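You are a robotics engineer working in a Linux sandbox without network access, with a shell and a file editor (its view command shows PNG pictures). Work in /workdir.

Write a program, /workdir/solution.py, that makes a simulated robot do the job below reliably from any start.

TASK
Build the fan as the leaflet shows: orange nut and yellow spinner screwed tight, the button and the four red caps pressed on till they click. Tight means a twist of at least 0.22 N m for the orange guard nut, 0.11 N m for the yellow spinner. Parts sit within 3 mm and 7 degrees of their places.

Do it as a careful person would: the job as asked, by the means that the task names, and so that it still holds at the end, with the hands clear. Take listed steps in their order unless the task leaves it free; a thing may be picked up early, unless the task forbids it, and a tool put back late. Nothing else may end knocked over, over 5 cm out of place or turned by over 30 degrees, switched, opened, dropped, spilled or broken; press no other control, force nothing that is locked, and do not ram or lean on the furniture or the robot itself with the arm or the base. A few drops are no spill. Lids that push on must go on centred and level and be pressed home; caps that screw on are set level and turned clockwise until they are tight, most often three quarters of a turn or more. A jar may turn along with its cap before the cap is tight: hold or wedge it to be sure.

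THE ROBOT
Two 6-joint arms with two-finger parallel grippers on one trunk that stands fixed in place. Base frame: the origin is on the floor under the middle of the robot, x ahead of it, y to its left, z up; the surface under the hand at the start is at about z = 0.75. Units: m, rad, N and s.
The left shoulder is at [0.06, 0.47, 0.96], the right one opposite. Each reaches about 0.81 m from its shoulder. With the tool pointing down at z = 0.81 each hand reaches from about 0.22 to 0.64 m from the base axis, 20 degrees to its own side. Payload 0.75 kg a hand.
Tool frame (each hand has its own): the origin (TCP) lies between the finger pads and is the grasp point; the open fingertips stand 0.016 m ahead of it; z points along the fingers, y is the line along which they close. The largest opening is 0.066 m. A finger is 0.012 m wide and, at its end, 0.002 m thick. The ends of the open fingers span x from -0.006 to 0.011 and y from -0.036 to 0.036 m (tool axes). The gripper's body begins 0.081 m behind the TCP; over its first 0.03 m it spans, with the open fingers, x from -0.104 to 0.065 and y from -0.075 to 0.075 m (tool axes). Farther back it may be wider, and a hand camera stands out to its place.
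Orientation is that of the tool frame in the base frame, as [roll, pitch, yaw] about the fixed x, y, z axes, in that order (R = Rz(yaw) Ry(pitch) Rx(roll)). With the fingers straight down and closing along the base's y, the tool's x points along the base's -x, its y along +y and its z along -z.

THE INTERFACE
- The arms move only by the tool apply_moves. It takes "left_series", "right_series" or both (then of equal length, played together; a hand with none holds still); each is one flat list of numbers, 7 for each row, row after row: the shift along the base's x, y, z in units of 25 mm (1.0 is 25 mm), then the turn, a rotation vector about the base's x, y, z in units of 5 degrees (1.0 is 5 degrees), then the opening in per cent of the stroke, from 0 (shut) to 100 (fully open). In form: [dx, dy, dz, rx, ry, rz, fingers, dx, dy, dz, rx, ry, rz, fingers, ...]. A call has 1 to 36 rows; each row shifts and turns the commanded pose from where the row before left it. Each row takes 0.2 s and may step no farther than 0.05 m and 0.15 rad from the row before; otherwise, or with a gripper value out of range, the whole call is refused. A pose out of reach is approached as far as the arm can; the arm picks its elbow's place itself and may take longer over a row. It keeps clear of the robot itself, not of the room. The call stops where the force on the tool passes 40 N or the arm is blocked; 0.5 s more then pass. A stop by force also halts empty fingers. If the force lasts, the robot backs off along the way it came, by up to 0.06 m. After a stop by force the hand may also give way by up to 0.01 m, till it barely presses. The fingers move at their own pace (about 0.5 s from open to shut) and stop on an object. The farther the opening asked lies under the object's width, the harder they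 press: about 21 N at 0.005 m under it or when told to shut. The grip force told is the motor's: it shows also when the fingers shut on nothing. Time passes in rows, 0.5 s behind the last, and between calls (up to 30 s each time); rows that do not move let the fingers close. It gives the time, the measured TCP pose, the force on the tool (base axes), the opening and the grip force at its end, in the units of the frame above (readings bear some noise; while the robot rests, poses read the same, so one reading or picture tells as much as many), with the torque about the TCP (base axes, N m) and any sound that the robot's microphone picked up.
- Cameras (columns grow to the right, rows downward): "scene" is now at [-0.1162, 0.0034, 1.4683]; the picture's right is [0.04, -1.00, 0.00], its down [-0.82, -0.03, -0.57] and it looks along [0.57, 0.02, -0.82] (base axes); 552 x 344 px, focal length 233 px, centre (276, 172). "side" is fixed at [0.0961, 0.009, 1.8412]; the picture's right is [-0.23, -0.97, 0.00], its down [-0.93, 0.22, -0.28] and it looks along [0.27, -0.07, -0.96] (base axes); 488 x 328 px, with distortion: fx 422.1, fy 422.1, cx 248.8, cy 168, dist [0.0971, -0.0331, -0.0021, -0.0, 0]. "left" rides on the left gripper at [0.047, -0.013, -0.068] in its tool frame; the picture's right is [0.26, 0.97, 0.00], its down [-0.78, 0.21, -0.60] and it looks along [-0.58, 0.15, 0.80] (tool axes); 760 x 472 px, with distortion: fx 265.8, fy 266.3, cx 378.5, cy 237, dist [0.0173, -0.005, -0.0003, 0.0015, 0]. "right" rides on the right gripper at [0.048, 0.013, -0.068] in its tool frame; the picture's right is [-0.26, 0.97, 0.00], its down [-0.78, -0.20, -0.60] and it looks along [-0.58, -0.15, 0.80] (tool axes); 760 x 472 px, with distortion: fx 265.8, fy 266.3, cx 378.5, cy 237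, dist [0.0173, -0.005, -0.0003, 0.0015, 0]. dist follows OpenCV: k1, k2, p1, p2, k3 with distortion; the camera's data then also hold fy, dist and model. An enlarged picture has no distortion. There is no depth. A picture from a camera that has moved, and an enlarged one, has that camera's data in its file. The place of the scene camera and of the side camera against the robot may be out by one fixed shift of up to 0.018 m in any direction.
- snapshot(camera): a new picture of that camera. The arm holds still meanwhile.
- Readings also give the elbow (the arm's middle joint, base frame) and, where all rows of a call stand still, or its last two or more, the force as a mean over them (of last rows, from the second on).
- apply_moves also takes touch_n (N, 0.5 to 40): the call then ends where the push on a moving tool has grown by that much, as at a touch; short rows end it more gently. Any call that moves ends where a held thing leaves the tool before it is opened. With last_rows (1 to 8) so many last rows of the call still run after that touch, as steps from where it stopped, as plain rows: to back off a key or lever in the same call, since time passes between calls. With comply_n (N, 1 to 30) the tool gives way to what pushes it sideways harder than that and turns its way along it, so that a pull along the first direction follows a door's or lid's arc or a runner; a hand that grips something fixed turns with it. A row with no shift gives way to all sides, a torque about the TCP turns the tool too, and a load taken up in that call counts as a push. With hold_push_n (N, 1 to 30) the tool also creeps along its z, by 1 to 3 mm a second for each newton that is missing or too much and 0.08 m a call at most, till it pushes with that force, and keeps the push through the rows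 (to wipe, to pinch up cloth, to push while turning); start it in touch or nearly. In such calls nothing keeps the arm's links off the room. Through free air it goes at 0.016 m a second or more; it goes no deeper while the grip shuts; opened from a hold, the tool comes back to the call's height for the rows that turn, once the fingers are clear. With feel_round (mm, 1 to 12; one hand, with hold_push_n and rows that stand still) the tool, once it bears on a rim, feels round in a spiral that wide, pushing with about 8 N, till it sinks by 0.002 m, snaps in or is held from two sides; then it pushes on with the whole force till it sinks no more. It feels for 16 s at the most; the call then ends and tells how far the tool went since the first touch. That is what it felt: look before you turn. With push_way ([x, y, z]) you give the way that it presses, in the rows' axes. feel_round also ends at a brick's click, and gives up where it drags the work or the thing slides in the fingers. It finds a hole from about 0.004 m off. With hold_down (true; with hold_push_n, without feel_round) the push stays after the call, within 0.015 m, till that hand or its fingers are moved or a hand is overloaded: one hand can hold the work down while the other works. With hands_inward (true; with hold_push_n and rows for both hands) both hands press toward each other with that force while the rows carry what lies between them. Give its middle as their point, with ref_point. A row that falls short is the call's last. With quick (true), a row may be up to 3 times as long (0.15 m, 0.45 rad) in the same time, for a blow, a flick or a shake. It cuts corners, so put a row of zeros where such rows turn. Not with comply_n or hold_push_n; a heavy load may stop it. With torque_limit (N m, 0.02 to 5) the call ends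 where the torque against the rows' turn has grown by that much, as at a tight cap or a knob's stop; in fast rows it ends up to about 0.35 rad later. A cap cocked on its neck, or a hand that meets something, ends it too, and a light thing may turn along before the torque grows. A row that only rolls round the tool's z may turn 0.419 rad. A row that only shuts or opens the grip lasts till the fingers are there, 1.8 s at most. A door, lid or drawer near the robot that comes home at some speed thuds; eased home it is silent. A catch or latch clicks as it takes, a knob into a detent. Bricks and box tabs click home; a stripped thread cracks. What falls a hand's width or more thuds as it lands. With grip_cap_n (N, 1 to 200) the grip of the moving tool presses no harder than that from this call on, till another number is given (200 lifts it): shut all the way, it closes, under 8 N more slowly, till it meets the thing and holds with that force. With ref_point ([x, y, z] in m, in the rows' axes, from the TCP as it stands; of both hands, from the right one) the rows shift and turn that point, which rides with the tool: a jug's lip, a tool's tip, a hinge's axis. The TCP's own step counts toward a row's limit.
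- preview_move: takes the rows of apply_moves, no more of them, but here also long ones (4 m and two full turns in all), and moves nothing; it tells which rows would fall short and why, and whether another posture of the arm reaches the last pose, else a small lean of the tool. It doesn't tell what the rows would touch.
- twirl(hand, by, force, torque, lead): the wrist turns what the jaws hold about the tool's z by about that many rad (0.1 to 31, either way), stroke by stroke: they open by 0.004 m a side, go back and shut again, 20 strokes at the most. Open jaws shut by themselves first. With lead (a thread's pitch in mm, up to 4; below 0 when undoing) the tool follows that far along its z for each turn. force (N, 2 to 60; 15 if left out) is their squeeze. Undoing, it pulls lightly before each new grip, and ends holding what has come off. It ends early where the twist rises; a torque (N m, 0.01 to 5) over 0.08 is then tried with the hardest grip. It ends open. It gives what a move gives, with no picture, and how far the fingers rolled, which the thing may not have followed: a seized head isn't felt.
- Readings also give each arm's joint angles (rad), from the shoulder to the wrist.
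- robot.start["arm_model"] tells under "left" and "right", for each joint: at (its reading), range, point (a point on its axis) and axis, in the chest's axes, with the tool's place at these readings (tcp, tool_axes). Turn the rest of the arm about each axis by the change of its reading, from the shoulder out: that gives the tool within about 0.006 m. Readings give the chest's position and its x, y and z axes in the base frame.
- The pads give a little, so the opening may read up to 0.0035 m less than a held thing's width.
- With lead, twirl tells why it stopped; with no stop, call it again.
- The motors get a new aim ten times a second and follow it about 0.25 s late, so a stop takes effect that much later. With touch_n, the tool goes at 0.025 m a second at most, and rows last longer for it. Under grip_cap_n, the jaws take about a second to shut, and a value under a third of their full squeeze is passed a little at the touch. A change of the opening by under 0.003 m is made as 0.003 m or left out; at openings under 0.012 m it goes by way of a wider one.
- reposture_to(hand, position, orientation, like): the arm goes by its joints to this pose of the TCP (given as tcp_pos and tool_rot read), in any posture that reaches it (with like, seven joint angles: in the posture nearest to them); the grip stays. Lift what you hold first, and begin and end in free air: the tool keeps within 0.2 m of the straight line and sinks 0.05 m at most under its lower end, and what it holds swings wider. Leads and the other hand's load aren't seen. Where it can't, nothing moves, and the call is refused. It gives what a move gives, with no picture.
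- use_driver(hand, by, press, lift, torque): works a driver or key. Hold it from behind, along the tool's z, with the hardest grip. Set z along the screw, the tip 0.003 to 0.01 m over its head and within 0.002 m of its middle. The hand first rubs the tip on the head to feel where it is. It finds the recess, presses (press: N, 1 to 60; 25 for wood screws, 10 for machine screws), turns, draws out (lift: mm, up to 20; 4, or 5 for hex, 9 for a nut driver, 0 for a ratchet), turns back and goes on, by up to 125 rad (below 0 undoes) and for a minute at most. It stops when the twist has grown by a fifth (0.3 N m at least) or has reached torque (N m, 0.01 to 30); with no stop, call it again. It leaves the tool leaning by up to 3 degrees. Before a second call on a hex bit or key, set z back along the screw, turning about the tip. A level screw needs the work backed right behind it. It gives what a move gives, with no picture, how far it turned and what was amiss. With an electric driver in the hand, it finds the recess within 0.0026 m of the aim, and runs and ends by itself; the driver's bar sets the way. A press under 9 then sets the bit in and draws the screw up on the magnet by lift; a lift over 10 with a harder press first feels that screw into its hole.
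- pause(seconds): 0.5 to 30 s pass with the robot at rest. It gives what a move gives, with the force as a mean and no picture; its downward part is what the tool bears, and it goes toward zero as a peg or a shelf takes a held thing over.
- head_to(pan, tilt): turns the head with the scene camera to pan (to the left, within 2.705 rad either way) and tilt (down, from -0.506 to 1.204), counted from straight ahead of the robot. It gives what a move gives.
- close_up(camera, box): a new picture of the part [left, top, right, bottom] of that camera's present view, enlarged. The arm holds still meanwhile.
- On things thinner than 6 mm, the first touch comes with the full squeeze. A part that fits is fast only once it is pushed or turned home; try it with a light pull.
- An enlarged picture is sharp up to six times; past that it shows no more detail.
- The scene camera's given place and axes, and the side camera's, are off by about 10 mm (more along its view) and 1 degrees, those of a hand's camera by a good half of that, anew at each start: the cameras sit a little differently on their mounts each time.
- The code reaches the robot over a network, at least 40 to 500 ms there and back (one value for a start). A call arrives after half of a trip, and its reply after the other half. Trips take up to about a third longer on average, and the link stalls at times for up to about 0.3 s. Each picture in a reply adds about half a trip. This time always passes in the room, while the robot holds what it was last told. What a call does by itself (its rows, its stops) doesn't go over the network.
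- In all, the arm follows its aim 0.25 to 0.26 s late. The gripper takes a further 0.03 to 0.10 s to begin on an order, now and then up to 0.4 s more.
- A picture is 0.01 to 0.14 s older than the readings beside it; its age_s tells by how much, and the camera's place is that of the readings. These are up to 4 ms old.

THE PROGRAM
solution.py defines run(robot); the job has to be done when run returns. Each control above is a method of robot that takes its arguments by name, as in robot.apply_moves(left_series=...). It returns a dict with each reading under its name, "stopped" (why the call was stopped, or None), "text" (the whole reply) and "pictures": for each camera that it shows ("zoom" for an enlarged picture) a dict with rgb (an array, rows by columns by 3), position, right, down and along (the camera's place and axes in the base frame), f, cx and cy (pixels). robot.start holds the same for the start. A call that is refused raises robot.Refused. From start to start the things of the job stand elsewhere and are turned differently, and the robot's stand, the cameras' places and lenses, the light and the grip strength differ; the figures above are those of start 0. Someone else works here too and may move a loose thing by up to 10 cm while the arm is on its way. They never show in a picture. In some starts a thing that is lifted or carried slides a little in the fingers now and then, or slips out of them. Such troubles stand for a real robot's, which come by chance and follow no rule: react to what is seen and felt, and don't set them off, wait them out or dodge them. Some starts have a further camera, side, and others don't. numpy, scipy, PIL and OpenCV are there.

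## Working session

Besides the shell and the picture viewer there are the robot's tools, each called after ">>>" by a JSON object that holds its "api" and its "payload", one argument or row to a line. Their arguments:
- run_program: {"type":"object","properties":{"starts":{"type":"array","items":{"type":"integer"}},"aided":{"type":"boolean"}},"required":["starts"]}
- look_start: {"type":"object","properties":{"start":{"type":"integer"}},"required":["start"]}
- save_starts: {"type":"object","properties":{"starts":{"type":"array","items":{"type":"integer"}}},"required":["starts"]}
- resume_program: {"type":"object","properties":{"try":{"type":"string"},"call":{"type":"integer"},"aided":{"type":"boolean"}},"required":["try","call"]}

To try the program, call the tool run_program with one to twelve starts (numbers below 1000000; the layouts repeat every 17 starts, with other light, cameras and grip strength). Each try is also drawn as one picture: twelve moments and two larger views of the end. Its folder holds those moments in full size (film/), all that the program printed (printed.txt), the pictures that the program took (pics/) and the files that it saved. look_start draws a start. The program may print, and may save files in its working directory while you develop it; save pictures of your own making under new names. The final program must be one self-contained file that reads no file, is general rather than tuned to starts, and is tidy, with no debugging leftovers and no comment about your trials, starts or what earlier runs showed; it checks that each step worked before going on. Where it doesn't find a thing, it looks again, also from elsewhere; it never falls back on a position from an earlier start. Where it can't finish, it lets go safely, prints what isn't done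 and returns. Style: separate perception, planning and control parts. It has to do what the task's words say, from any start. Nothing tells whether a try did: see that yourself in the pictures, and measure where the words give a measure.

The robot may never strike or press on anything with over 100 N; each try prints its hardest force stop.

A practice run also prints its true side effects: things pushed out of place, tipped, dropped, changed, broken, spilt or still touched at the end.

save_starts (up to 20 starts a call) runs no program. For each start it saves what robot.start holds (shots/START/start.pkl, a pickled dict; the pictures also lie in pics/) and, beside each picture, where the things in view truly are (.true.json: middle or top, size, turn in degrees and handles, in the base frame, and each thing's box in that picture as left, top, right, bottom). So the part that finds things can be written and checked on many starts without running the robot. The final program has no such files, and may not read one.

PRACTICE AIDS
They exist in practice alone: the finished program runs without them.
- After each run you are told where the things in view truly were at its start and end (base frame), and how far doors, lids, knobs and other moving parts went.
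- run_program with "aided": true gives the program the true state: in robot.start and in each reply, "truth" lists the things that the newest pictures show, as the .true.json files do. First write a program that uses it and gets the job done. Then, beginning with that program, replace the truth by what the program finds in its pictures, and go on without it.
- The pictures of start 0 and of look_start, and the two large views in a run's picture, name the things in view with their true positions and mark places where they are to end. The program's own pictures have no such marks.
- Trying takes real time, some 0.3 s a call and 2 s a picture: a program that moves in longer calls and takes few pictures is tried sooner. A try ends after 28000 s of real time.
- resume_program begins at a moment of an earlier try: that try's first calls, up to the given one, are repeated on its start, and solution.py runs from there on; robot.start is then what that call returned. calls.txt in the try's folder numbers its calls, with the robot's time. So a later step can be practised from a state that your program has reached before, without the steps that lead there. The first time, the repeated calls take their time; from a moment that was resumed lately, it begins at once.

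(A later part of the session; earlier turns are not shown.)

```bash
cd /workdir; cat src/d_kin.py src/d_world.py src/h_room.py
```

```text
# ======================================================================================
# Kinematics
# ======================================================================================

DOWN = np.diag([-1.0, 1.0, -1.0])
DECK_EDGE = np.array([0.151, 0.813])        # x and z of the front edge of the deck on which the arms stand
# Balls around the hand that the robot keeps off its deck: x, y and z in the tool frame, and the radius.
HAND_BALLS = np.array([(0, 35, 16, 40), (0, -35, 16, 40), (0, 70, -70, 38), (0, -70, -70, 38), (60, 0, -70, 36),
                       (-80, 0, -100, 57), (0, 0, -170, 66)]) * MM


def facing(yaw, tilt=0.0):
    """A tool rotation: fingers down and leaning by tilt towards the heading yaw, closing across it."""
    return rot_z(yaw) @ rot_y(-tilt) @ DOWN


def deck_room(tools):
    """How far the hand keeps from the deck at a tool pose, or at each of an array of them."""
    centres = tools[..., ::2, :3] @ HAND_BALLS[:, :3].T + tools[..., ::2, 3:]
    return (np.linalg.norm(np.maximum(centres - DECK_EDGE[:, None], 0), axis=-2) - HAND_BALLS[:, 3]).min(-1)


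class Chain:
    """One arm: waist, shoulder, elbow and a three-axis wrist. With all joints at zero it points up."""
    MOVING = [0, 1, 3, 4, 5, 6]

    def __init__(self, start, side):
        model = start["arm_model"][side]
        chest = pose(start["chest position"], np.array(start["chest axes"]).T)
        _, self.shoulder, elbow, _, wrist, _ = apply(chest, np.array(model["point"])[self.MOVING])
        self.errors = np.zeros(6)       # true less read joint angles
        self.failed = []                # tool poses that the arm has failed to get to
        self.limits = np.array(model["range"])[self.MOVING]
        self.upper, self.fore = length(elbow - self.shoulder), length(wrist - elbow)
        self.hand = length(apply(chest, model["tcp"]) - wrist)
        out = level(heading(wrist - self.shoulder))
        self.crank = np.arctan2((elbow - self.shoulder) @ out, elbow[2] - self.shoulder[2]) - model["at"][1]
        self.first_tool = chest @ pose(model["tcp"], Rotation.from_matrix(np.array(model["tool_axes"]).T).as_matrix())
        axes = np.array(model["axis"])[self.MOVING] @ chest[:3, :3].T
        self.signs = np.sign(np.sum(axes * self.jacobian(self.solve(self.first_tool))[3:].T, 1))

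    def joints(self, q):
        """The places of the elbow and the wrist, for joint angles or for an array of sets of them."""
        waist = rot_z(q[..., 0])
        elbow = self.shoulder + self.upper * (waist @ rot_y(q[..., 1] + self.crank))[..., 2]
        return elbow, elbow + self.fore * (waist @ rot_y(q[..., 1] + q[..., 2]))[..., 2]

    def forward(self, q):
        rotation = rot_z(q[..., 0]) @ rot_y(q[..., 1] + q[..., 2]) @ rot_z(q[..., 3]) @ rot_y(q[..., 4]) @ rot_z(q[..., 5])
        return pose(self.joints(q)[1] + self.hand * rotation[..., 2], rotation)

    def jacobian(self, q, point=np.zeros(3)):
        """How each joint shifts a point that rides with the tool, and turns the tool."""
        elbow, wrist = self.joints(q)
        tool, forearm = self.forward(q), rot_z(q[0]) @ rot_y(q[1] + q[2]) @ rot_z(q[3])
        across = level(q[0] + np.pi / 2)
        axes = np.array([UP, across, across, forearm[:, 2], forearm[:, 1], tool[:3, 2]])
        levers = apply(tool, point) - np.array([self.shoulder, self.shoulder, elbow, wrist, wrist, wrist])
        return np.vstack([np.cross(axes, levers).T, axes.T])

    def lever(self, q):
        """How far out from the shoulder the arm's weight hangs."""
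        return (np.mean(self.joints(q), 0) - self.shoulder) @ level(q[0])

    def sag(self, q):
        """How far each joint's aim lies from it under the arm's weight."""
        return np.array([0, -58 * self.lever(q), -11, 0, 0, 0]) * 1e-3

    def slack(self, q):
        """How far friction lets each joint trail its aim."""
        return np.array([4.5, 3 + 30 * abs(self.lever(q)), 6, 3.5, 3, 5]) * 1e-3

    def to_wrist(self, tools):
        return tools[..., :3, 3] - self.hand * tools[..., :3, 2] - self.shoulder

    def spare(self, tools):
        """How much farther the arm could stretch than a tool pose, or each of an array of them, asks."""
        return self.upper + self.fore - np.linalg.norm(self.to_wrist(tools), axis=-1)

    def solve(self, tools):
        """The joint angles for tool poses, elbow up; a pose out of reach gives the stretched arm."""
        x, y, z = np.moveaxis(self.to_wrist(tools), -1, 0)
        waist = np.arctan2(y, x)
        bend = np.arccos(np.clip((x * x + y * y + z * z - self.upper ** 2 - self.fore ** 2)
                                 / (2 * self.upper * self.fore), -1, 1))
        lean = (np.arctan2(np.hypot(x, y), z)
                - np.arctan2(self.fore * np.sin(bend), self.upper + self.fore * np.cos(bend)))
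        cw, sw, cp, sp = np.cos(waist), np.sin(waist), np.cos(lean + bend), np.sin(lean + bend)
        forearm = np.stack([cw * cp, sw * cp, -sp, -sw, cw, 0 * cw, cw * sp, sw * sp, cp], -1)
        w = forearm.reshape(*waist.shape, 3, 3) @ tools[..., :3, :3]
        return np.stack([waist, lean - self.crank, bend + self.crank, np.arctan2(w[..., 1, 2], w[..., 0, 2]),
                         np.arccos(np.clip(w[..., 2, 2], -1, 1)), np.arctan2(w[..., 2, 1], -w[..., 2, 0])], -1)

    def strain(self, tools):
        """A cost for tool poses that grows towards the arm's limits and is infinite beyond them."""
        q, spare, room = self.solve(tools) - self.errors, self.spare(tools), np.array(deck_room(tools))
        near = (room > 0) & (room < 60 * MM) & (spare > 0)
        room[near] = deck_room(self.forward(q[near]))       # the robot goes by its readings
        play = np.minimum(q - self.limits[:, 0], self.limits[:, 1] - q).min(-1)
        within = (play > 0.05) & (spare > 8 * MM) & (room > 12 * MM) & (q[..., 4] > 0.3) & (np.abs(q[..., 3]) < 2.4)
        cost = (1.5 * shortfall(spare, 40 * MM) ** 2 + 2 * shortfall(play, 0.25) ** 2 + shortfall(room, 30 * MM)
                + 4 * shortfall(q[..., 4], 0.8) ** 2 + 0.35 * q[..., 3] ** 2 + 0.03 * q[..., 5] ** 2)
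        for failed in self.failed:
            cost = cost + 10 * shortfall(np.linalg.norm((tools - failed) * [0.1, 0.1, 0.1, 1], axis=(-2, -1)), 70 * MM)
        return np.where(within, cost, np.inf)

    def drawn_in(self, tool, spare=12 * MM):
        """A tool pose, brought towards the shoulder as far as the reach asks."""
        while self.spare(tool) < spare and length(self.to_wrist(tool)[:2]) > 0.1:
            tool = shifted(tool, -3 * MM * level(heading(self.to_wrist(tool))))
        return tool

# ======================================================================================
# The leaflet's steps, and what is known of the work place
# ======================================================================================


@dataclass(eq=False)
class Step:
    """One part to be fitted. The heights are those of its underside above its home."""
    kind: Kind
    home: np.ndarray        # its pose in the foot's frame
    over: float             # where it is clear of everything below it
    entry: float            # where it meets what it goes on
    rest: float = 0.0       # where it comes to rest unless it is pressed or screwed on
    push: float = 4.0       # the force to set it on with
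    twist: float = 0.0      # the torque to tighten it with, with a margin over what the task asks
    clicks: bool = False


STEPS = [Step(BUTTON, pose(PEG + 2 * MM * UP), 8 * MM, 8 * MM, 3 * MM, 14, clicks=True),
         Step(REAR, pose(95 * MM * UP), 61 * MM, 17.5 * MM),
         Step(NUT, pose(98.1 * MM * UP), 57.9 * MM, 14.4 * MM, 5.4 * MM, twist=0.38),
         Step(PROPELLER, pose(117 * MM * UP), 39 * MM, 39 * MM),
         Step(SPINNER, pose(145 * MM * UP), 11 * MM, 11 * MM, 5.5 * MM, twist=0.24),
         Step(FRONT, pose(137.1 * MM * UP), 30 * MM, 12.7 * MM),
         *(Step(CAP, lifted(on_pin_circle(angle), 141 * MM), 8.8 * MM, 8.8 * MM, 3 * MM, 10, clicks=True)
           for angle in PIN_ANGLES)]


@dataclass(eq=False)
class Part:
    kind: Kind
    place: np.ndarray
    inspected: bool = False     # whether a hand's camera has seen how it rests


@dataclass
class World:
    board: np.ndarray
    foot: Part
    loose: list                                     # the parts that lie about; one in a hand is not among them
    fitted: dict = field(default_factory=dict)      # the part on the fan for each step, in the order of fitting

    @property
    def fan(self):
        return [self.foot, *self.fitted.values()]

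    @property
    def parts(self):
        return self.fan + self.loose

    @property
    def steps_left(self):
        return [step for step in STEPS if step not in self.fitted]

    def on_fan(self, kind):
        return next((part for part in self.fan if part.kind is kind), None)

    def steps_for(self, kind):
        """The steps that a part may be used for: the one whose turn it is, else all that are left of its kind."""
        left = self.steps_left
        return left[:1] if left[0].kind is kind else [step for step in left if step.kind is kind]

    def seat(self, step):
        """A step's home in the base frame. The rear guard has play, so what goes on its pins is reckoned from it."""
        if step.kind in (FRONT, CAP):
            return self.on_fan(REAR).place @ inverse(STEPS[1].home) @ step.home
        return self.foot.place @ step.home

    def cloud(self):
        return np.vstack([apply(part.place, part.kind.cloud) for part in self.parts])

    def forget(self, part):
        self.loose = [other for other in self.loose if other is not part]

    def fit(self, part, step):
        self.forget(part)
        self.fitted[step] = part

    def centre_under_guard(self):
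        """Reckons the foot from the rear guard on it, which shows far better."""
        guard = self.on_fan(REAR)
        place = guard.place
        self.move_fan(place @ inverse(self.seat(STEPS[1])))
        guard.place = place

    def move_fan(self, motion):
        for part in self.fan:
            part.place = squared(motion @ part.place)

    def beyond_board(self, points):
        """How far points lie outside the board's edge; negative on the board."""
        return (np.abs(apply(inverse(self.board), points)[..., :2]) - BOARD_HALF).max(-1)

    def floor(self, points):
        return np.where(self.beyond_board(points) < 0, BOARD_TOP, TABLE_TOP)

    def is_astray(self, part):
        """Whether a loose part rests on another one."""
        leans = part.kind not in SMALL and tilt_of(part.place) > 8 * DEG
        return leans or apply(part.place, part.kind.mesh.points)[:, 2].min() > BOARD_TOP + 5 * MM

    def copy(self):
        return World(self.board, replace(self.foot), [replace(part) for part in self.loose],
                     {step: replace(part) for step, part in self.fitted.items()})

    def without(self, *parts):
        return World(self.board, self.foot, [part for part in self.loose if part not in parts], self.fitted)

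    def up_to(self, step):
        """The world without a fitted step's part."""
        return World(self.board, self.foot, self.loose, {s: part for s, part in self.fitted.items() if s is not step})

    def before(self, step, foot_place):
        """The world as it will be when a step's turn has come, with the foot at a given place."""
        earlier = STEPS[:STEPS.index(step)]
        loose = [part for part in self.loose if part.kind is step.kind or all(part.kind is not s.kind for s in earlier)]
        return World(self.board, Part(FOOT, foot_place), loose, {s: Part(s.kind, foot_place @ s.home) for s in earlier})

# ======================================================================================
# Planning: room for the hand, and routes
# ======================================================================================

AMPLE = 25 * MM             # more room than this is of no further use
FOREARM_RADIUS = 45 * MM
# A finger's sections from the palm to the tip: z, least and greatest x, and thickness.
FINGER_SECTIONS = np.array([(-81, -24, 26, 52), (-38, -21, 24, 46), (-24, -16, 16.4, 19.7), (16, -3, 9.5, 2.5)]) * MM
# The low and high corners of the camera and of the gripper's body, with y folded to its size.
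HAND_BOXES = np.array([[(26, 0, -90), (72, 38, -52)], [(-104, 0, -200), (65, 75, -81)]]) * MM
HAND_CLOUD = np.vstack([cloud_of(finger_mesh(50 * MM), spacing=10 * MM)] + [
    np.stack(np.meshgrid(*np.linspace([low[0], -high[1], low[2]], high, 8).T), -1).reshape(-1, 3)
    for low, high in HAND_BOXES])


def surroundings(board):
    """Points on what stands around the board: the leaflet and the tub behind it, the furniture beside the table."""
    rise, y = np.meshgrid(np.arange(0, 0.28, 0.02), np.arange(-0.6, 0.6, 0.02))
    behind = np.stack([BOARD_HALF[0] + 0.03 + 0.5 * rise, y, rise], -1).reshape(-1, 3)
    rise, x = np.meshgrid(np.arange(0, 0.13, 0.02), np.arange(-0.1, 0.3, 0.02))
    beside = np.stack([x, np.full_like(x, BOARD_HALF[1] + 0.18), rise], -1).reshape(-1, 3)
    return apply(board, np.vstack([behind, beside, beside * [1, -1, 1]]))


class Obstacles:
    """Everything that a hand has to keep clear of."""

    def __init__(self, world, walls=True):
        self.world = world
        self.tree = cKDTree(np.vstack([world.cloud()] + [surroundings(world.board)] * walls))
        self.high = self.tree.data[self.tree.data[:, 2] > BOARD_TOP + 0.07][::3]

    def hand_room(self, tool, opening, cloud=None):
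        """The least distance from the hand to a thing."""
        points = ((self.tree.data if cloud is None else cloud) - tool[:3, 3]) @ tool[:3, :3]
        x, y, z = points[(points[:, 2] < FINGER_SECTIONS[-1, 0] + AMPLE) & (np.abs(points[:, 1]) < 0.11)].T
        y = np.abs(y)
        depth, back, front, thickness = FINGER_SECTIONS.T
        outside = [[np.maximum(np.interp(z, depth, back) - x, x - np.interp(z, depth, front)),
                    np.maximum(opening / 2 - y, y - opening / 2 - np.interp(z, depth, thickness)), z - depth[-1]]]
        outside += [[np.maximum(low[k] - v, v - high[k]) for k, v in enumerate((x, y, z))] for low, high in HAND_BOXES]
        return float(np.sqrt((np.maximum(outside, 0) ** 2).sum(1).min(initial=AMPLE ** 2)))

    def floor_room(self, tool, opening):
        """How high the fingertips, or with a margin the rest of the hand, are above the board or the table."""
        depth, back, front, _ = FINGER_SECTIONS[-1]
        tips = [(x, y, depth) for x in (back, front) for y in (-opening / 2, opening / 2)]
        corners = [(x, y, high[2]) for low, high in HAND_BOXES for x in (low[0], high[0]) for y in (-high[1], high[1])]
        points = apply(tool, tips + corners)
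        return float((points[:, 2] - self.world.floor(points) - np.repeat([0, 5 * MM], [4, 8])).min())

    def forearm_room(self, chain, tool):
        elbow, wrist = chain.joints(chain.solve(tool))
        points, bone = self.high - elbow, wrist - elbow
        aside = points - np.outer(np.clip(points @ bone / (bone @ bone), 0, 1), bone)
        return float(np.linalg.norm(aside, axis=1).min(initial=np.inf) - FOREARM_RADIUS)

    def room(self, chain, tool, opening, load=None):
        """The least room for an arm and for a load, given as points in the tool frame."""
        rooms = [self.hand_room(tool, opening), self.floor_room(tool, opening), self.forearm_room(chain, tool),
                 deck_room(tool) + 5 * MM]
        if load is not None:
            points = apply(tool, load)
            rooms += [self.tree.query(points, distance_upper_bound=AMPLE)[0].min(), points[:, 2].min() - BOARD_TOP]
        return min(rooms)

    def crowding(self, tool, opening, chain=None):
        """A cost for a hand that works at a pose; infinite where it does not fit."""
        if self.floor_room(tool, opening) < 0.5 * MM or chain and self.forearm_room(chain, tool) < 10 * MM:
            return np.inf
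        room = self.hand_room(tool, opening)
        if room > 1 * MM and tool[2, 3] < BOARD_TOP + 0.07:     # the way down may lead past something that overhangs
            above = min(self.hand_room(lifted(tool, height), opening, self.high) for height in (0.035, 0.07, 0.11))
            room = min(room, above / 2 - 3 * MM)
        return 3 * shortfall(room, 7 * MM) ** 2 if room > 1 * MM else np.inf


def rows_for(chain, start, end, speed):
    """How many rows a move between joint angles needs at a speed, 1 being the briskest."""
    step, turn = difference(chain.forward(end), chain.forward(start)), np.abs(end - start)
    return int(np.ceil(max(length(step[:3]) / 0.03, turn[:3].max() / 0.06, turn[3:].max() / 0.1,
                           length(step[3:]) / 0.11, 1e-3) / speed))


def line(chain, start, target, speed):
    """Joint angles along a straight line from joint angles to a pose."""
    tool = chain.forward(start)
    step, count = difference(target, tool), rows_for(chain, start, chain.solve(target), speed)
    return [chain.solve(nudged(tool, step * k / count)) for k in range(1, count + 1)]


def arc(chain, start, target, speed):
    """Joint angles that change evenly from joint angles to those of a pose, gently at both ends."""
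    end = chain.solve(target)
    count = rows_for(chain, start, end, speed) + 1
    while True:
        shares = np.interp(np.arange(count + 1), [0, 1, max(count - 1, 1), count], [0, 0.5, count - 1.4, count - 0.9])
        path = start + np.outer(shares / shares[-1], end - start)
        poses = [chain.forward(q) for q in path]
        steps = np.array([difference(a, b) for a, b in zip(poses, poses[1:])])
        if np.linalg.norm(steps[:, 3:], axis=1).max() < 0.125 and np.linalg.norm(steps[:, :3], axis=1).max() < 0.036:
            return list(path[1:])
        count += 2


def plan_route(chain, start, target, obstacles, opening, load=None, speed=1.0):
    """Joint angles from joint angles to a pose, over whatever is in the way; None if there is no way."""
    ends = [chain.forward(start), target]
    end_rooms = [obstacles.room(chain, end, opening, load) - 2 * MM for end in ends]

    def clear(angles, margin):
        tool = chain.forward(angles)
        near_ends = [room + 20 * (margin - 6 * MM) * length(tool[:3, 3] - end[:3, 3]) for room, end in zip(end_rooms, ends)]
        return obstacles.room(chain, tool, opening, load) >= min(margin, *near_ends)

    heights = np.arange(min(end[2, 3] for end in ends), 1.16, 0.025)
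    for margin, height in itertools.product((20 * MM, 12 * MM, 6 * MM), heights):
        first, last = (chain.drawn_in(lifted(end, height - end[2, 3])) if end[2, 3] < height else None for end in ends)
        path = [start]
        if first is not None:
            path += line(chain, start, first, 0.7 * speed)
            path += path[-1:]
        path += arc(chain, path[-1], target if last is None else last, speed)
        if last is not None:
            path += path[-1:] + line(chain, path[-1], target, 0.7 * speed)
        if all(clear(b, margin) and clear((a + b) / 2, margin) for a, b in zip(path, path[1:])):
            return path[1:]
    return None
```

```bash
cd /workdir; cat src/i_holds.py src/j_station.py
```

```text
# ======================================================================================
# Planning: how to hold a part and where to take it
# ======================================================================================

FULL_OPENING = 66 * MM
LOOK_BACK = 55 * MM         # how far short of a part the hand stops to look at it
HOVER = 12 * MM             # how high a part is held over its seat for the last look
STEEPEST = 38 * DEG         # how far the hand can lean just above the board
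RELAY_COST = 3.0
LYING_COST = 12.0
YAWS = np.arange(24) * 15 * DEG


@dataclass
class Grip:
    """Where the pads take a part."""
    height: float
    width: float
    gap: float = 14 * MM    # how much wider the fingers open to pass it
    radius: float = 0.0     # how far from its axis

    @property
    def wide(self):
        return min(FULL_OPENING, self.width + self.gap)

    @property
    def loose(self):
        """The opening that just frees the part."""
        return self.width + 8 * MM


GRIPS = {FOOT: Grip(107 * MM, 27 * MM), REAR: Grip(36 * MM, 5 * MM, 23 * MM, 85.5 * MM),
         FRONT: Grip(51 * MM, 40 * MM), PROPELLER: Grip(24.5 * MM, 32.2 * MM), NUT: Grip(10 * MM, 47.7 * MM),
         SPINNER: Grip(12 * MM, 27 * MM), BUTTON: Grip(11 * MM, 22 * MM), CAP: Grip(12 * MM, 16 * MM)}


def hold_pose(kind, side, tilt, hand=1):
    """The tool's pose in a part's frame. A leaning hand holds nearer to its tips, which keeps them off the floor."""
    grip, rotation = GRIPS[kind], facing(side, tilt)
    pad = np.array([3.6, 0, 11 + 3 * np.sin(2 * tilt) ** 2]) * MM
    height = grip.height if abs(tilt) < 2 else kind.height - grip.height
    return pose(height * UP + hand * grip.radius * level(side + np.pi / 2) - rotation @ pad, rotation)


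def likenesses(kind):
    """The turns about its axis that make no difference to a part's fit."""
    return turns_about_z(np.arange(4) * np.pi / 2 if kind in (REAR, FRONT) else YAWS)


@functools.cache
def holds_of(kind):
    """The tilts of the distinct ways to hold a part, and their poses by way and by likeness."""
    tilts = [0, 8, 15, 22, 28, 33, 38, 42] + [52, 58, 90, 142, 148] * (kind in SMALL)
    ways = list(itertools.product(YAWS[:6] if kind in (REAR, FRONT) else [0.0],
                                  np.unique(np.outer(tilts, [DEG, -DEG])), (1, -1) if kind is REAR else (1,)))
    return np.array([way[1] for way in ways]), np.array([likenesses(kind) @ hold_pose(kind, *way) for way in ways])


def tilt_cost(tilts):
    steepness = (np.minimum(np.abs(tilts), 50 * DEG) / (30 * DEG)) ** 2
    return 0.5 * (steepness + steepness ** 2) * np.where(tilts < 0, 1.3, 1)


def add_crowding(costs, obstacles, tools, opening, chain=None):
    """Adds the crowding to the costs of tool poses, leaving out those that cannot be the least in their row."""
    sums = np.full(costs.shape, np.inf)
    for row in np.ndindex(costs.shape[:-1]):
        for k in np.argsort(costs[row]):
            if costs[row][k] >= sums[row].min():
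                break
            sums[row][k] = costs[row][k] + obstacles.crowding(tools[row][k], opening, chain)
    return sums


def pick_costs(chain, kind, tools, obstacles=None):
    """What it costs to take or leave a part at each of an array of tool poses."""
    costs = chain.strain(tools) + 0.2 * chain.strain(backed(tools, LOOK_BACK)) + 5 * tools[..., 2, 1] ** 2
    costs[tools[..., 2, 2] > -np.cos(48 * DEG)] = np.inf
    return add_crowding(costs, obstacles, tools, GRIPS[kind].wide, chain) if obstacles else costs


def seat_costs(chain, step, tools, obstacles=None):
    """What it costs to bring a part home with each of an array of tool poses."""
    costs = chain.strain(lifted(tools, step.over + HOVER)) + 0.2 * chain.strain(tools)
    costs[tools[..., 2, 2] > -np.cos(48 * DEG)] = np.inf
    return add_crowding(costs, obstacles, tools, GRIPS[step.kind].loose, chain) if obstacles else costs


@functools.cache
def seat_crowding(step):
    """The crowding of each of a part's holds at its seat, which is the same wherever the fan stands."""
    place = pose(WORK_PLACE)
    obstacles = Obstacles(World(place, None, []).before(step, place), walls=False)
    return np.array([[obstacles.crowding(tool, GRIPS[step.kind].loose) if tilt_of(tool) > 132 * DEG else np.inf
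                      for tool in way] for way in place @ step.home @ holds_of(step.kind)[1]])


def seat_costs_by_way(chain, step, foot_place, obstacles=None):
    tilts, holds = holds_of(step.kind)
    costs = seat_costs(chain, step, foot_place @ step.home @ holds, obstacles)
    return (costs if obstacles else costs + seat_crowding(step)).min(1) + tilt_cost(tilts)


@dataclass
class Transfer:
    """A part to be taken by an arm with a hold; it goes to a spot on the board, or else to a step's seat."""
    cost: float
    side: str = None
    part: Part = None
    hold: np.ndarray = None
    spot: np.ndarray = None
    step: Step = None


NO_TRANSFER = Transfer(np.inf)


def cheapest(plans):
    return min([NO_TRANSFER, *plans], key=lambda plan: plan.cost)


def plan_fitting(chains, world, parts, step):
    """The best way to take one of these parts straight to its seat."""
    holds, obstacles, plans = holds_of(step.kind)[1], Obstacles(world), []
    for side, chain in chains.items():
        seats = seat_costs_by_way(chain, step, world.foot.place, obstacles)
        ways = np.flatnonzero(np.isfinite(seats))
        for part in parts if len(ways) else []:
            costs = pick_costs(chain, part.kind, part.place @ holds[ways], obstacles) + seats[ways, None]
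            best = np.unravel_index(np.argmin(costs), costs.shape)
            plans.append(Transfer(costs[best], side, part, holds[ways][best], step=step))
    return cheapest(plans)


def plan_seating(chain, world, step, held):
    """The turn about its axis with which a part in the hand is best brought home; None if there is none."""
    turns = likenesses(step.kind) if step.kind in (REAR, FRONT) else turns_about_z(np.arange(72) * 5 * DEG)
    tools = world.seat(step) @ turns @ inverse(held)
    costs = seat_costs(chain, step, tools, Obstacles(world))
    return turns[np.argmin(costs)] if np.isfinite(costs.min()) else None


def plan_release(world, part, tool):
    """How wide the fingers can open around a part without coming near to anything else."""
    grip, obstacles = GRIPS[part.kind], Obstacles(world)
    openings = np.linspace(min(FULL_OPENING, grip.width + 26 * MM), grip.loose, 7)
    rooms = [min(obstacles.hand_room(tool, opening), obstacles.floor_room(tool, opening), 4 * MM) for opening in openings]
    return openings[np.argmax(np.array(rooms) > max(rooms) - 0.5 * MM)]


def plan_push(chains, world, step):
    """How the shut fingertips are best set on the top of a part at its home."""
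    obstacles, plans = Obstacles(world.before(step, world.foot.place)), []
    tips = np.array([3.6 * MM, 0, FINGER_SECTIONS[-1, 0]])
    for (side, chain), tilt in itertools.product(chains.items(), np.array([0, 10, 20, 30, 40]) * DEG):
        holds = np.array([pose(step.kind.height * UP - facing(yaw, tilt) @ tips, facing(yaw, tilt)) for yaw in YAWS])
        tools = world.seat(step) @ holds
        costs = add_crowding(chain.strain(lifted(tools, 15 * MM)) + tilt_cost(tilt), obstacles, tools, 0.0, chain)
        plans.append(Transfer(costs.min(), side, world.fitted[step], holds[np.argmin(costs)], step=step))
    return cheapest(plans)


def plan_viewpoint(chains, world, part, axis=None):
    """An arm and a pose from which its camera sees a part from close by, along an axis if one is given."""
    obstacles, sight, point = Obstacles(world), unit(np.array([-47.0, 0, 68])), middle_of(part.kind, part.place)
    rotations = [facing(yaw, tilt * DEG) for yaw in YAWS for tilt in (-15, 0, 15, 30)]
    tools = np.array([pose(point - distance * turn @ sight, turn) for turn in rotations for distance in (0.08, 0.12, 0.16)])
    rays = tools[:, :3, :3] @ sight
    others = cKDTree(np.vstack([apply(other.place, other.kind.cloud) for other in world.parts if other is not part]))
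    gaps = others.query(point - rays[:, None] * np.linspace(0.01, 0.16, 31)[:, None], distance_upper_bound=AMPLE)[0]
    costs = 20 * np.linalg.norm(tools[:, :3, 3] - point, axis=1) + 2 * shortfall(gaps, 12 * MM).sum(1)
    costs += 4 * (1 + rays[:, 2]) if axis is None else 12 * shortfall(np.abs(rays @ axis), 0.65)
    options = [(cost, side, tool) for side, chain in chains.items() for cost, tool in zip(costs + chain.strain(tools), tools)]
    for cost, side, tool in sorted(options, key=lambda option: option[0]):
        if np.isfinite(cost) and obstacles.room(chains[side], tool, FULL_OPENING) > 15 * MM:
            return side, tool
    return None, None


def plan_lowering(chain, world, kind, spot, hold, held):
    """The tool's pose for setting down a part that lies in the hand otherwise than the planned hold has it."""
    planned, obstacles = spot @ hold, Obstacles(world)
    righting = rotvec(rot_between((planned @ held)[:3, 2], spot[:3, 2]))
    for share in (1.0, 0.5, 0.0):
        tool = nudged(planned, np.r_[0, 0, 0, share * righting])
        points = apply(tool @ held, kind.mesh.points)
        tool = shifted(tool, np.r_[(spot - tool @ held)[:2, 3], (world.floor(points) - points[:, 2]).max()])
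        if np.isfinite(chain.strain(tool) + obstacles.crowding(tool, GRIPS[kind].wide, chain)):
            break
    return tool


def resting_pose(kind, tilt):
    """How a part that is held with a tilt is set down: upright or on its side, or at a lean that it drops back from."""
    lying = abs(tilt) > 70 * DEG
    rotation = rot_y(np.sign(tilt) * max(lying * np.pi / 2, abs(tilt) - STEEPEST))
    middle, lowest = rotation[0, 2] * kind.height / 2, (kind.mesh.points @ rotation[2]).min()
    return pose([-middle * lying, 0, -lowest], rotation)


def free_spots(kind, board, taken):
    """Places on the board where a part can stand clear of these points, and what their nearness costs."""
    margin = [55 * MM, -61 * MM] if kind is FRONT else min(kind.radius, 40 * MM) + 15 * MM
    spots = apply(board, level_grid(np.zeros(3), BOARD_HALF - margin, 20 * MM).reshape(-1, 3))
    gaps = cKDTree(taken[:, :2]).query(spots[:, :2])[0] - kind.radius
    return spots[gaps > 15 * MM], 2 * shortfall(gaps[gaps > 15 * MM], 60 * MM) ** 2


class Prospect:
    """How a part could be taken on from one place or another once its turn has come, with the foot at a station."""

    def __init__(self, chains, world, part, station):
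        steps = world.steps_for(part.kind)
        self.chains, self.kind = chains, part.kind
        due = steps[0] is world.steps_left[0] and station is world.foot.place
        self.world = (world if due else world.before(steps[0], station)).without(part)
        self.obstacles = Obstacles(self.world)
        self.seats = {side: np.min([seat_costs_by_way(chain, step, station, self.obstacles) for step in steps], 0)
                      for side, chain in chains.items()}

    def cost(self, place, exact=True):
        """The cost of taking it to its seat if it stands, else of standing it up."""
        tilts, holds = holds_of(self.kind)
        best = np.inf
        for side, chain in self.chains.items():
            after = self.seats[side] if tilt_of(place) < 1 else np.where(np.abs(tilts) < 70 * DEG, LYING_COST, np.inf)
            ways = np.isfinite(after)
            picks = pick_costs(chain, self.kind, place @ holds[ways], self.obstacles if exact else None)
            best = (picks + after[ways, None]).min(initial=best)
        return best


def relay_options(chain, side, part, picks, spots, spot_costs):
    """Ways for an arm to set a part down, costed as if nothing else stood near the spot."""
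    tilts, holds = holds_of(part.kind)
    ways = np.flatnonzero(np.isfinite(picks.min(1)))
    if not len(ways):
        return
    chosen = holds[ways, np.argmin(picks[ways], 1)]
    tools = turns_about_z(YAWS) @ np.array([resting_pose(part.kind, tilts[way]) @ holds[way, 0] for way in ways])[:, None]
    way_costs = picks.min(1) + tilt_cost(tilts) + LYING_COST * (np.abs(tilts) > 70 * DEG)
    for spot, spot_cost in zip(spots, spot_costs):
        costs = pick_costs(chain, part.kind, shifted(tools, spot)) + way_costs[ways, None]
        for way, turn in zip(*np.unravel_index(np.argsort(costs, None)[:24:4], costs.shape)):
            place = shifted(tools[way, turn], spot) @ inverse(chosen[way])
            yield Transfer(costs[way, turn] + spot_cost, side, part, chosen[way], place)


def plan_relay(chains, world, part, station, keep_clear=()):
    """The best way to set a part down so that it can be fitted when the foot is at a station."""
    kind, prospect, rest = part.kind, Prospect(chains, world, part, station), world.without(part)
    now, meanwhile = Obstacles(world), Obstacles(rest)
    spots, costs = free_spots(kind, world.board, np.vstack([rest.cloud(), prospect.world.cloud(), *keep_clear]))
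    costs += np.linalg.norm(spots - part.place[:3, 3], axis=1) + [prospect.cost(pose(spot), False) for spot in spots]
    options = [plan for side, chain in chains.items() for plan in relay_options(
        chain, side, part, pick_costs(chain, kind, part.place @ holds_of(kind)[1], now), spots, costs)]
    plans = []
    for plan in sorted(options, key=lambda plan: plan.cost):
        if len(plans) == 20 or plan.cost >= cheapest(plans).cost:
            break
        plan.cost += meanwhile.crowding(plan.spot @ plan.hold, GRIPS[kind].wide, chains[plan.side])
        if np.isfinite(plan.cost):
            rest_place = settled(kind, plan.spot)
            plan.cost += prospect.cost(rest_place) - min(prospect.cost(rest_place, False), LYING_COST)
            plans += [plan] * bool(np.isfinite(plan.cost))
    return cheapest(plans)


def plan_unloading(chain, world, taken):
    """A spot for a part that was taken for a transfer which cannot be done."""
    kind, obstacles = taken.part.kind, Obstacles(world)
    picks = np.where(np.abs(holds_of(kind)[1] - taken.hold).max((2, 3)) < 1e-6, 0, np.inf)
    spots, costs = free_spots(kind, world.board, world.cloud())
    costs += 3 * np.linalg.norm(spots - taken.part.place[:3, 3], axis=1)
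    options = sorted(relay_options(chain, taken.side, taken.part, picks, spots, costs), key=lambda plan: plan.cost)
    return next((plan for plan in options if np.isfinite(
        plan.cost + obstacles.crowding(plan.spot @ plan.hold, GRIPS[kind].wide, chain))), NO_TRANSFER)


def plan_fetching(chains, world, part, station, keep_clear=()):
    """A relay for a part, or else for one that stands in the way of the hand that would take it."""
    plan = plan_relay(chains, world, part, station, keep_clear)
    if plan.part:
        return plan
    plan = plan_relay(chains, World(world.board, world.foot, [part], world.fitted), part, station, keep_clear)
    if not plan.part:
        return plan
    tool = part.place @ plan.hold
    hand = apply(tool, HAND_CLOUD)
    for other in sorted(world.without(part).loose, key=lambda other: length((other.place - part.place)[:3, 3])):
        if Obstacles(World(world.board, other, []), walls=False).hand_room(tool, GRIPS[part.kind].wide) < 5 * MM:
            low = hand[hand[:, 2] < BOARD_TOP + other.kind.height]
            plan = plan_relay(chains, world, other, station, [low, *keep_clear])
            if plan.part:
                return plan
    return NO_TRANSFER

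# ======================================================================================
# Planning: where to build the fan
# ======================================================================================

EDGE_MARGIN = 68 * MM       # how far inside the board's edge the shaft has to stay
SCREW_LOOK = 25 * MM        # how high over its grip the hand looks at a part that it is going to screw on


def screwing_pose(chain, step, foot_place, wrist=0.0):
    """The tool right over a part on the shaft, its fingertips clear of what the part comes down on."""
    point = apply(foot_place, step.home[:3, 3] + (6 * MM + FINGER_SECTIONS[-1, 0]) * UP)
    return pose(point, facing(heading(point - chain.shoulder) - wrist)) @ pose([-1 * MM, 0, 0])


def screwing_cost(chain, step, foot_place):
    tool = screwing_pose(chain, step, foot_place)
    return float(chain.strain(tool) + chain.strain(lifted(tool, SCREW_LOOK)))


def waypoints(start, end, count):
    return [nudged(start, difference(end, start) * share) for share in np.linspace(0, 1, count)]


def stands_at(world, station):
    motion = difference(station, world.foot.place)
    return length(motion[:3]) < 12 * MM and length(motion[3:]) < 6 * DEG


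def lane_to(world, station):
    """Points that the foot's sole sweeps on its way to a station."""
    sole = FOOT.cloud[FOOT.cloud[:, 2] < 6 * MM][::8]
    return np.vstack([apply(place, sole) for place in waypoints(world.foot.place, station, 6)])


def in_the_way(world, station):
    if stands_at(world, station):
        return []
    lane = cKDTree(lane_to(world, station)[:, :2])
    return [part for part in world.loose if lane.query(part.place[:2, 3])[0] < part.kind.radius + 15 * MM]


def station_cost(chains, world, station, picks):
    """An estimate of what it costs to do the steps that are left with the foot at a station."""
    steps = world.steps_left
    cost = sum(min(screwing_cost(chain, step, station) for chain in chains.values()) for step in steps if step.twist)
    blocking, unused = in_the_way(world, station) if np.isfinite(cost) else [], list(world.loose)
    for step in steps:
        if not np.isfinite(cost):
            break
        seats, options = {side: seat_costs_by_way(chain, step, station) for side, chain in chains.items()}, {}
        for part in (part for part in unused if part.kind is step.kind):
            fetcher = min(chains, key=lambda side: length(part.place[:3, 3] - chains[side].shoulder))
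            relays = [seats[side].min() + RELAY_COST * (1 + 2 * (side != fetcher) + (part.kind not in SMALL))
                      for side in chains]
            overhung = length((part.place - station)[:2, 3]) < 0.14 + part.kind.radius / 2 and step not in STEPS[:2]
            direct = [] if overhung or part in blocking else [(picks[side, part] + seats[side]).min() for side in chains]
            options[part] = min(relays + direct)
        if options:
            part = min(options, key=options.get)
            cost += options[part]
            unused.remove(part)
    motion = difference(station, world.foot.place)
    return cost + RELAY_COST * (not stands_at(world, station)) + 6 * length(motion[:3]) + 2 * length(motion[3:])


def likely_stations(chains, world):
    """Places for the foot that promise well, with the estimates of their costs; its present place comes first."""
    obstacles = Obstacles(World(world.board, Part(FOOT, lifted(world.foot.place, -1.0)), world.loose))
    picks = {(side, part): pick_costs(chain, part.kind, part.place @ holds_of(part.kind)[1], obstacles).min(1)
             for side, chain in chains.items() for part in world.loose}
    here, reach = world.foot.place, BOARD_HALF - EDGE_MARGIN
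    grid = np.stack(np.meshgrid(np.linspace(-1, 1, 13), np.linspace(-1, 1, 45), [0]), -1).reshape(-1, 3)
    points = [point for point in apply(world.board, grid * np.r_[reach, 0]) if length(point - here[:3, 3]) < 0.3]
    stations = [pose(point, rot_z(heading(here[:3, 0]) + turn * 18 * DEG)) for point in points for turn in range(-2, 3)]
    costs = [station_cost(chains, world, station, picks) for station in stations]
    likely = [(station_cost(chains, world, here, picks), here)]
    for index in np.argsort(costs):
        if all(length(difference(stations[index], other) * [1, 1, 1, 0, 0, 0.05]) > 35 * MM for _, other in likely[1:]):
            likely.append((costs[index], stations[index]))
    return [(cost, station) for cost, station in likely[:9] if np.isfinite(cost)]


def handle_of(world):
    """The part by which the fan can be drawn along, if there is one."""
    last = world.fan[-1]
    return world.foot if last.kind in (FOOT, BUTTON, REAR) else last if last.kind in (NUT, SPINNER) else None


def plan_drag(chains, world, station):
    """How to draw the fan to a station, or else as far towards it as one hold allows."""
    handle = handle_of(world)
    kind, (tilts, holds) = handle.kind, holds_of(handle.kind)
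    obstacles, here = Obstacles(world), world.foot.place
    tools = handle.place @ holds
    starts = {side: pick_costs(chain, kind, tools[:, :, None], obstacles)[..., 0] + tilt_cost(tilts)[:, None]
              for side, chain in chains.items()}
    for share in (1.0, 0.7, 0.5, 0.3):
        motion, plans = nudged(here, difference(station, here) * share) @ inverse(here), []
        for side, chain in chains.items():
            costs = starts[side] + chain.strain(lifted(motion @ tools, 25 * MM)) + chain.strain(lifted(tools, 25 * MM))
            costs[np.abs(chain.solve(motion @ tools) - chain.solve(tools)).max(-1) > 2] = np.inf
            best = np.unravel_index(np.argmin(costs), costs.shape)
            plans.append(Transfer(costs[best], side, handle, holds[best], motion @ handle.place))
        if cheapest(plans).part:
            return cheapest(plans)
    return NO_TRANSFER


def plan_clearing(chains, world, station):
    """A relay for a part that is in the foot's way or hard to fit from where it is; none when nothing is left."""
    blocking, lane = in_the_way(world, station), [lane_to(world, station)]
    for part in sorted(world.loose, key=lambda part: part.kind.radius):
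        cost = np.inf if part in blocking else Prospect(chains, world, part, station).cost(part.place)
        if cost > RELAY_COST:
            plan = (plan_relay if np.isfinite(cost) else plan_fetching)(chains, world, part, station, lane)
            if plan.cost + 1 < cost:
                return plan
    return NO_TRANSFER


def plan_next(chains, world, station):
    """The next transfer of the job. Parts are laid out before the rear guard goes on and before the fan is moved."""
    step, there = world.steps_left[0], stands_at(world, station)
    parts = [part for part in world.loose if part.kind is step.kind]
    fitting = plan_fitting(chains, world, parts, step)
    if step.kind is BUTTON and fitting.cost < 2.5:
        return fitting
    if step.kind is REAR or not there:
        plan = plan_clearing(chains, world, station)
        if plan.part:
            return plan
    if not there:
        return NO_TRANSFER if in_the_way(world, station) else plan_drag(chains, world, station)
    return fitting if fitting.part else cheapest(plan_fetching(chains, world, part, station) for part in parts)


def rehearse(chains, world, station, limit):
    """Plans the rest of the job on a copy of the world. Gives its cost, in which steps left undone weigh heavily."""
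    world, cost = world.copy(), 0.0
    while world.steps_left and cost < limit:
        plan = plan_next(chains, world, station)
        if not plan.part:
            break
        if plan.step:
            plan.part.place = world.seat(plan.step)
            world.fit(plan.part, plan.step)
        elif plan.part in world.fan:
            world.move_fan(plan.spot @ inverse(plan.part.place))
        else:
            plan.part.place = settled(plan.part.kind, plan.spot)
        cost += plan.cost if plan.step else RELAY_COST + plan.cost / 2
    return cost + 100 * len(world.steps_left)


def plan_station(chains, world):
    """Where the foot should stand for the rest of the job, which may be where it is."""
    best, least = world.foot.place, np.inf
    for estimate, station in likely_stations(chains, world) if handle_of(world) else []:
        if estimate + 4 < least:
            cost = rehearse(chains, world, station, min(least, 100))
            if cost < least:
                best, least = station, cost
    return best
```

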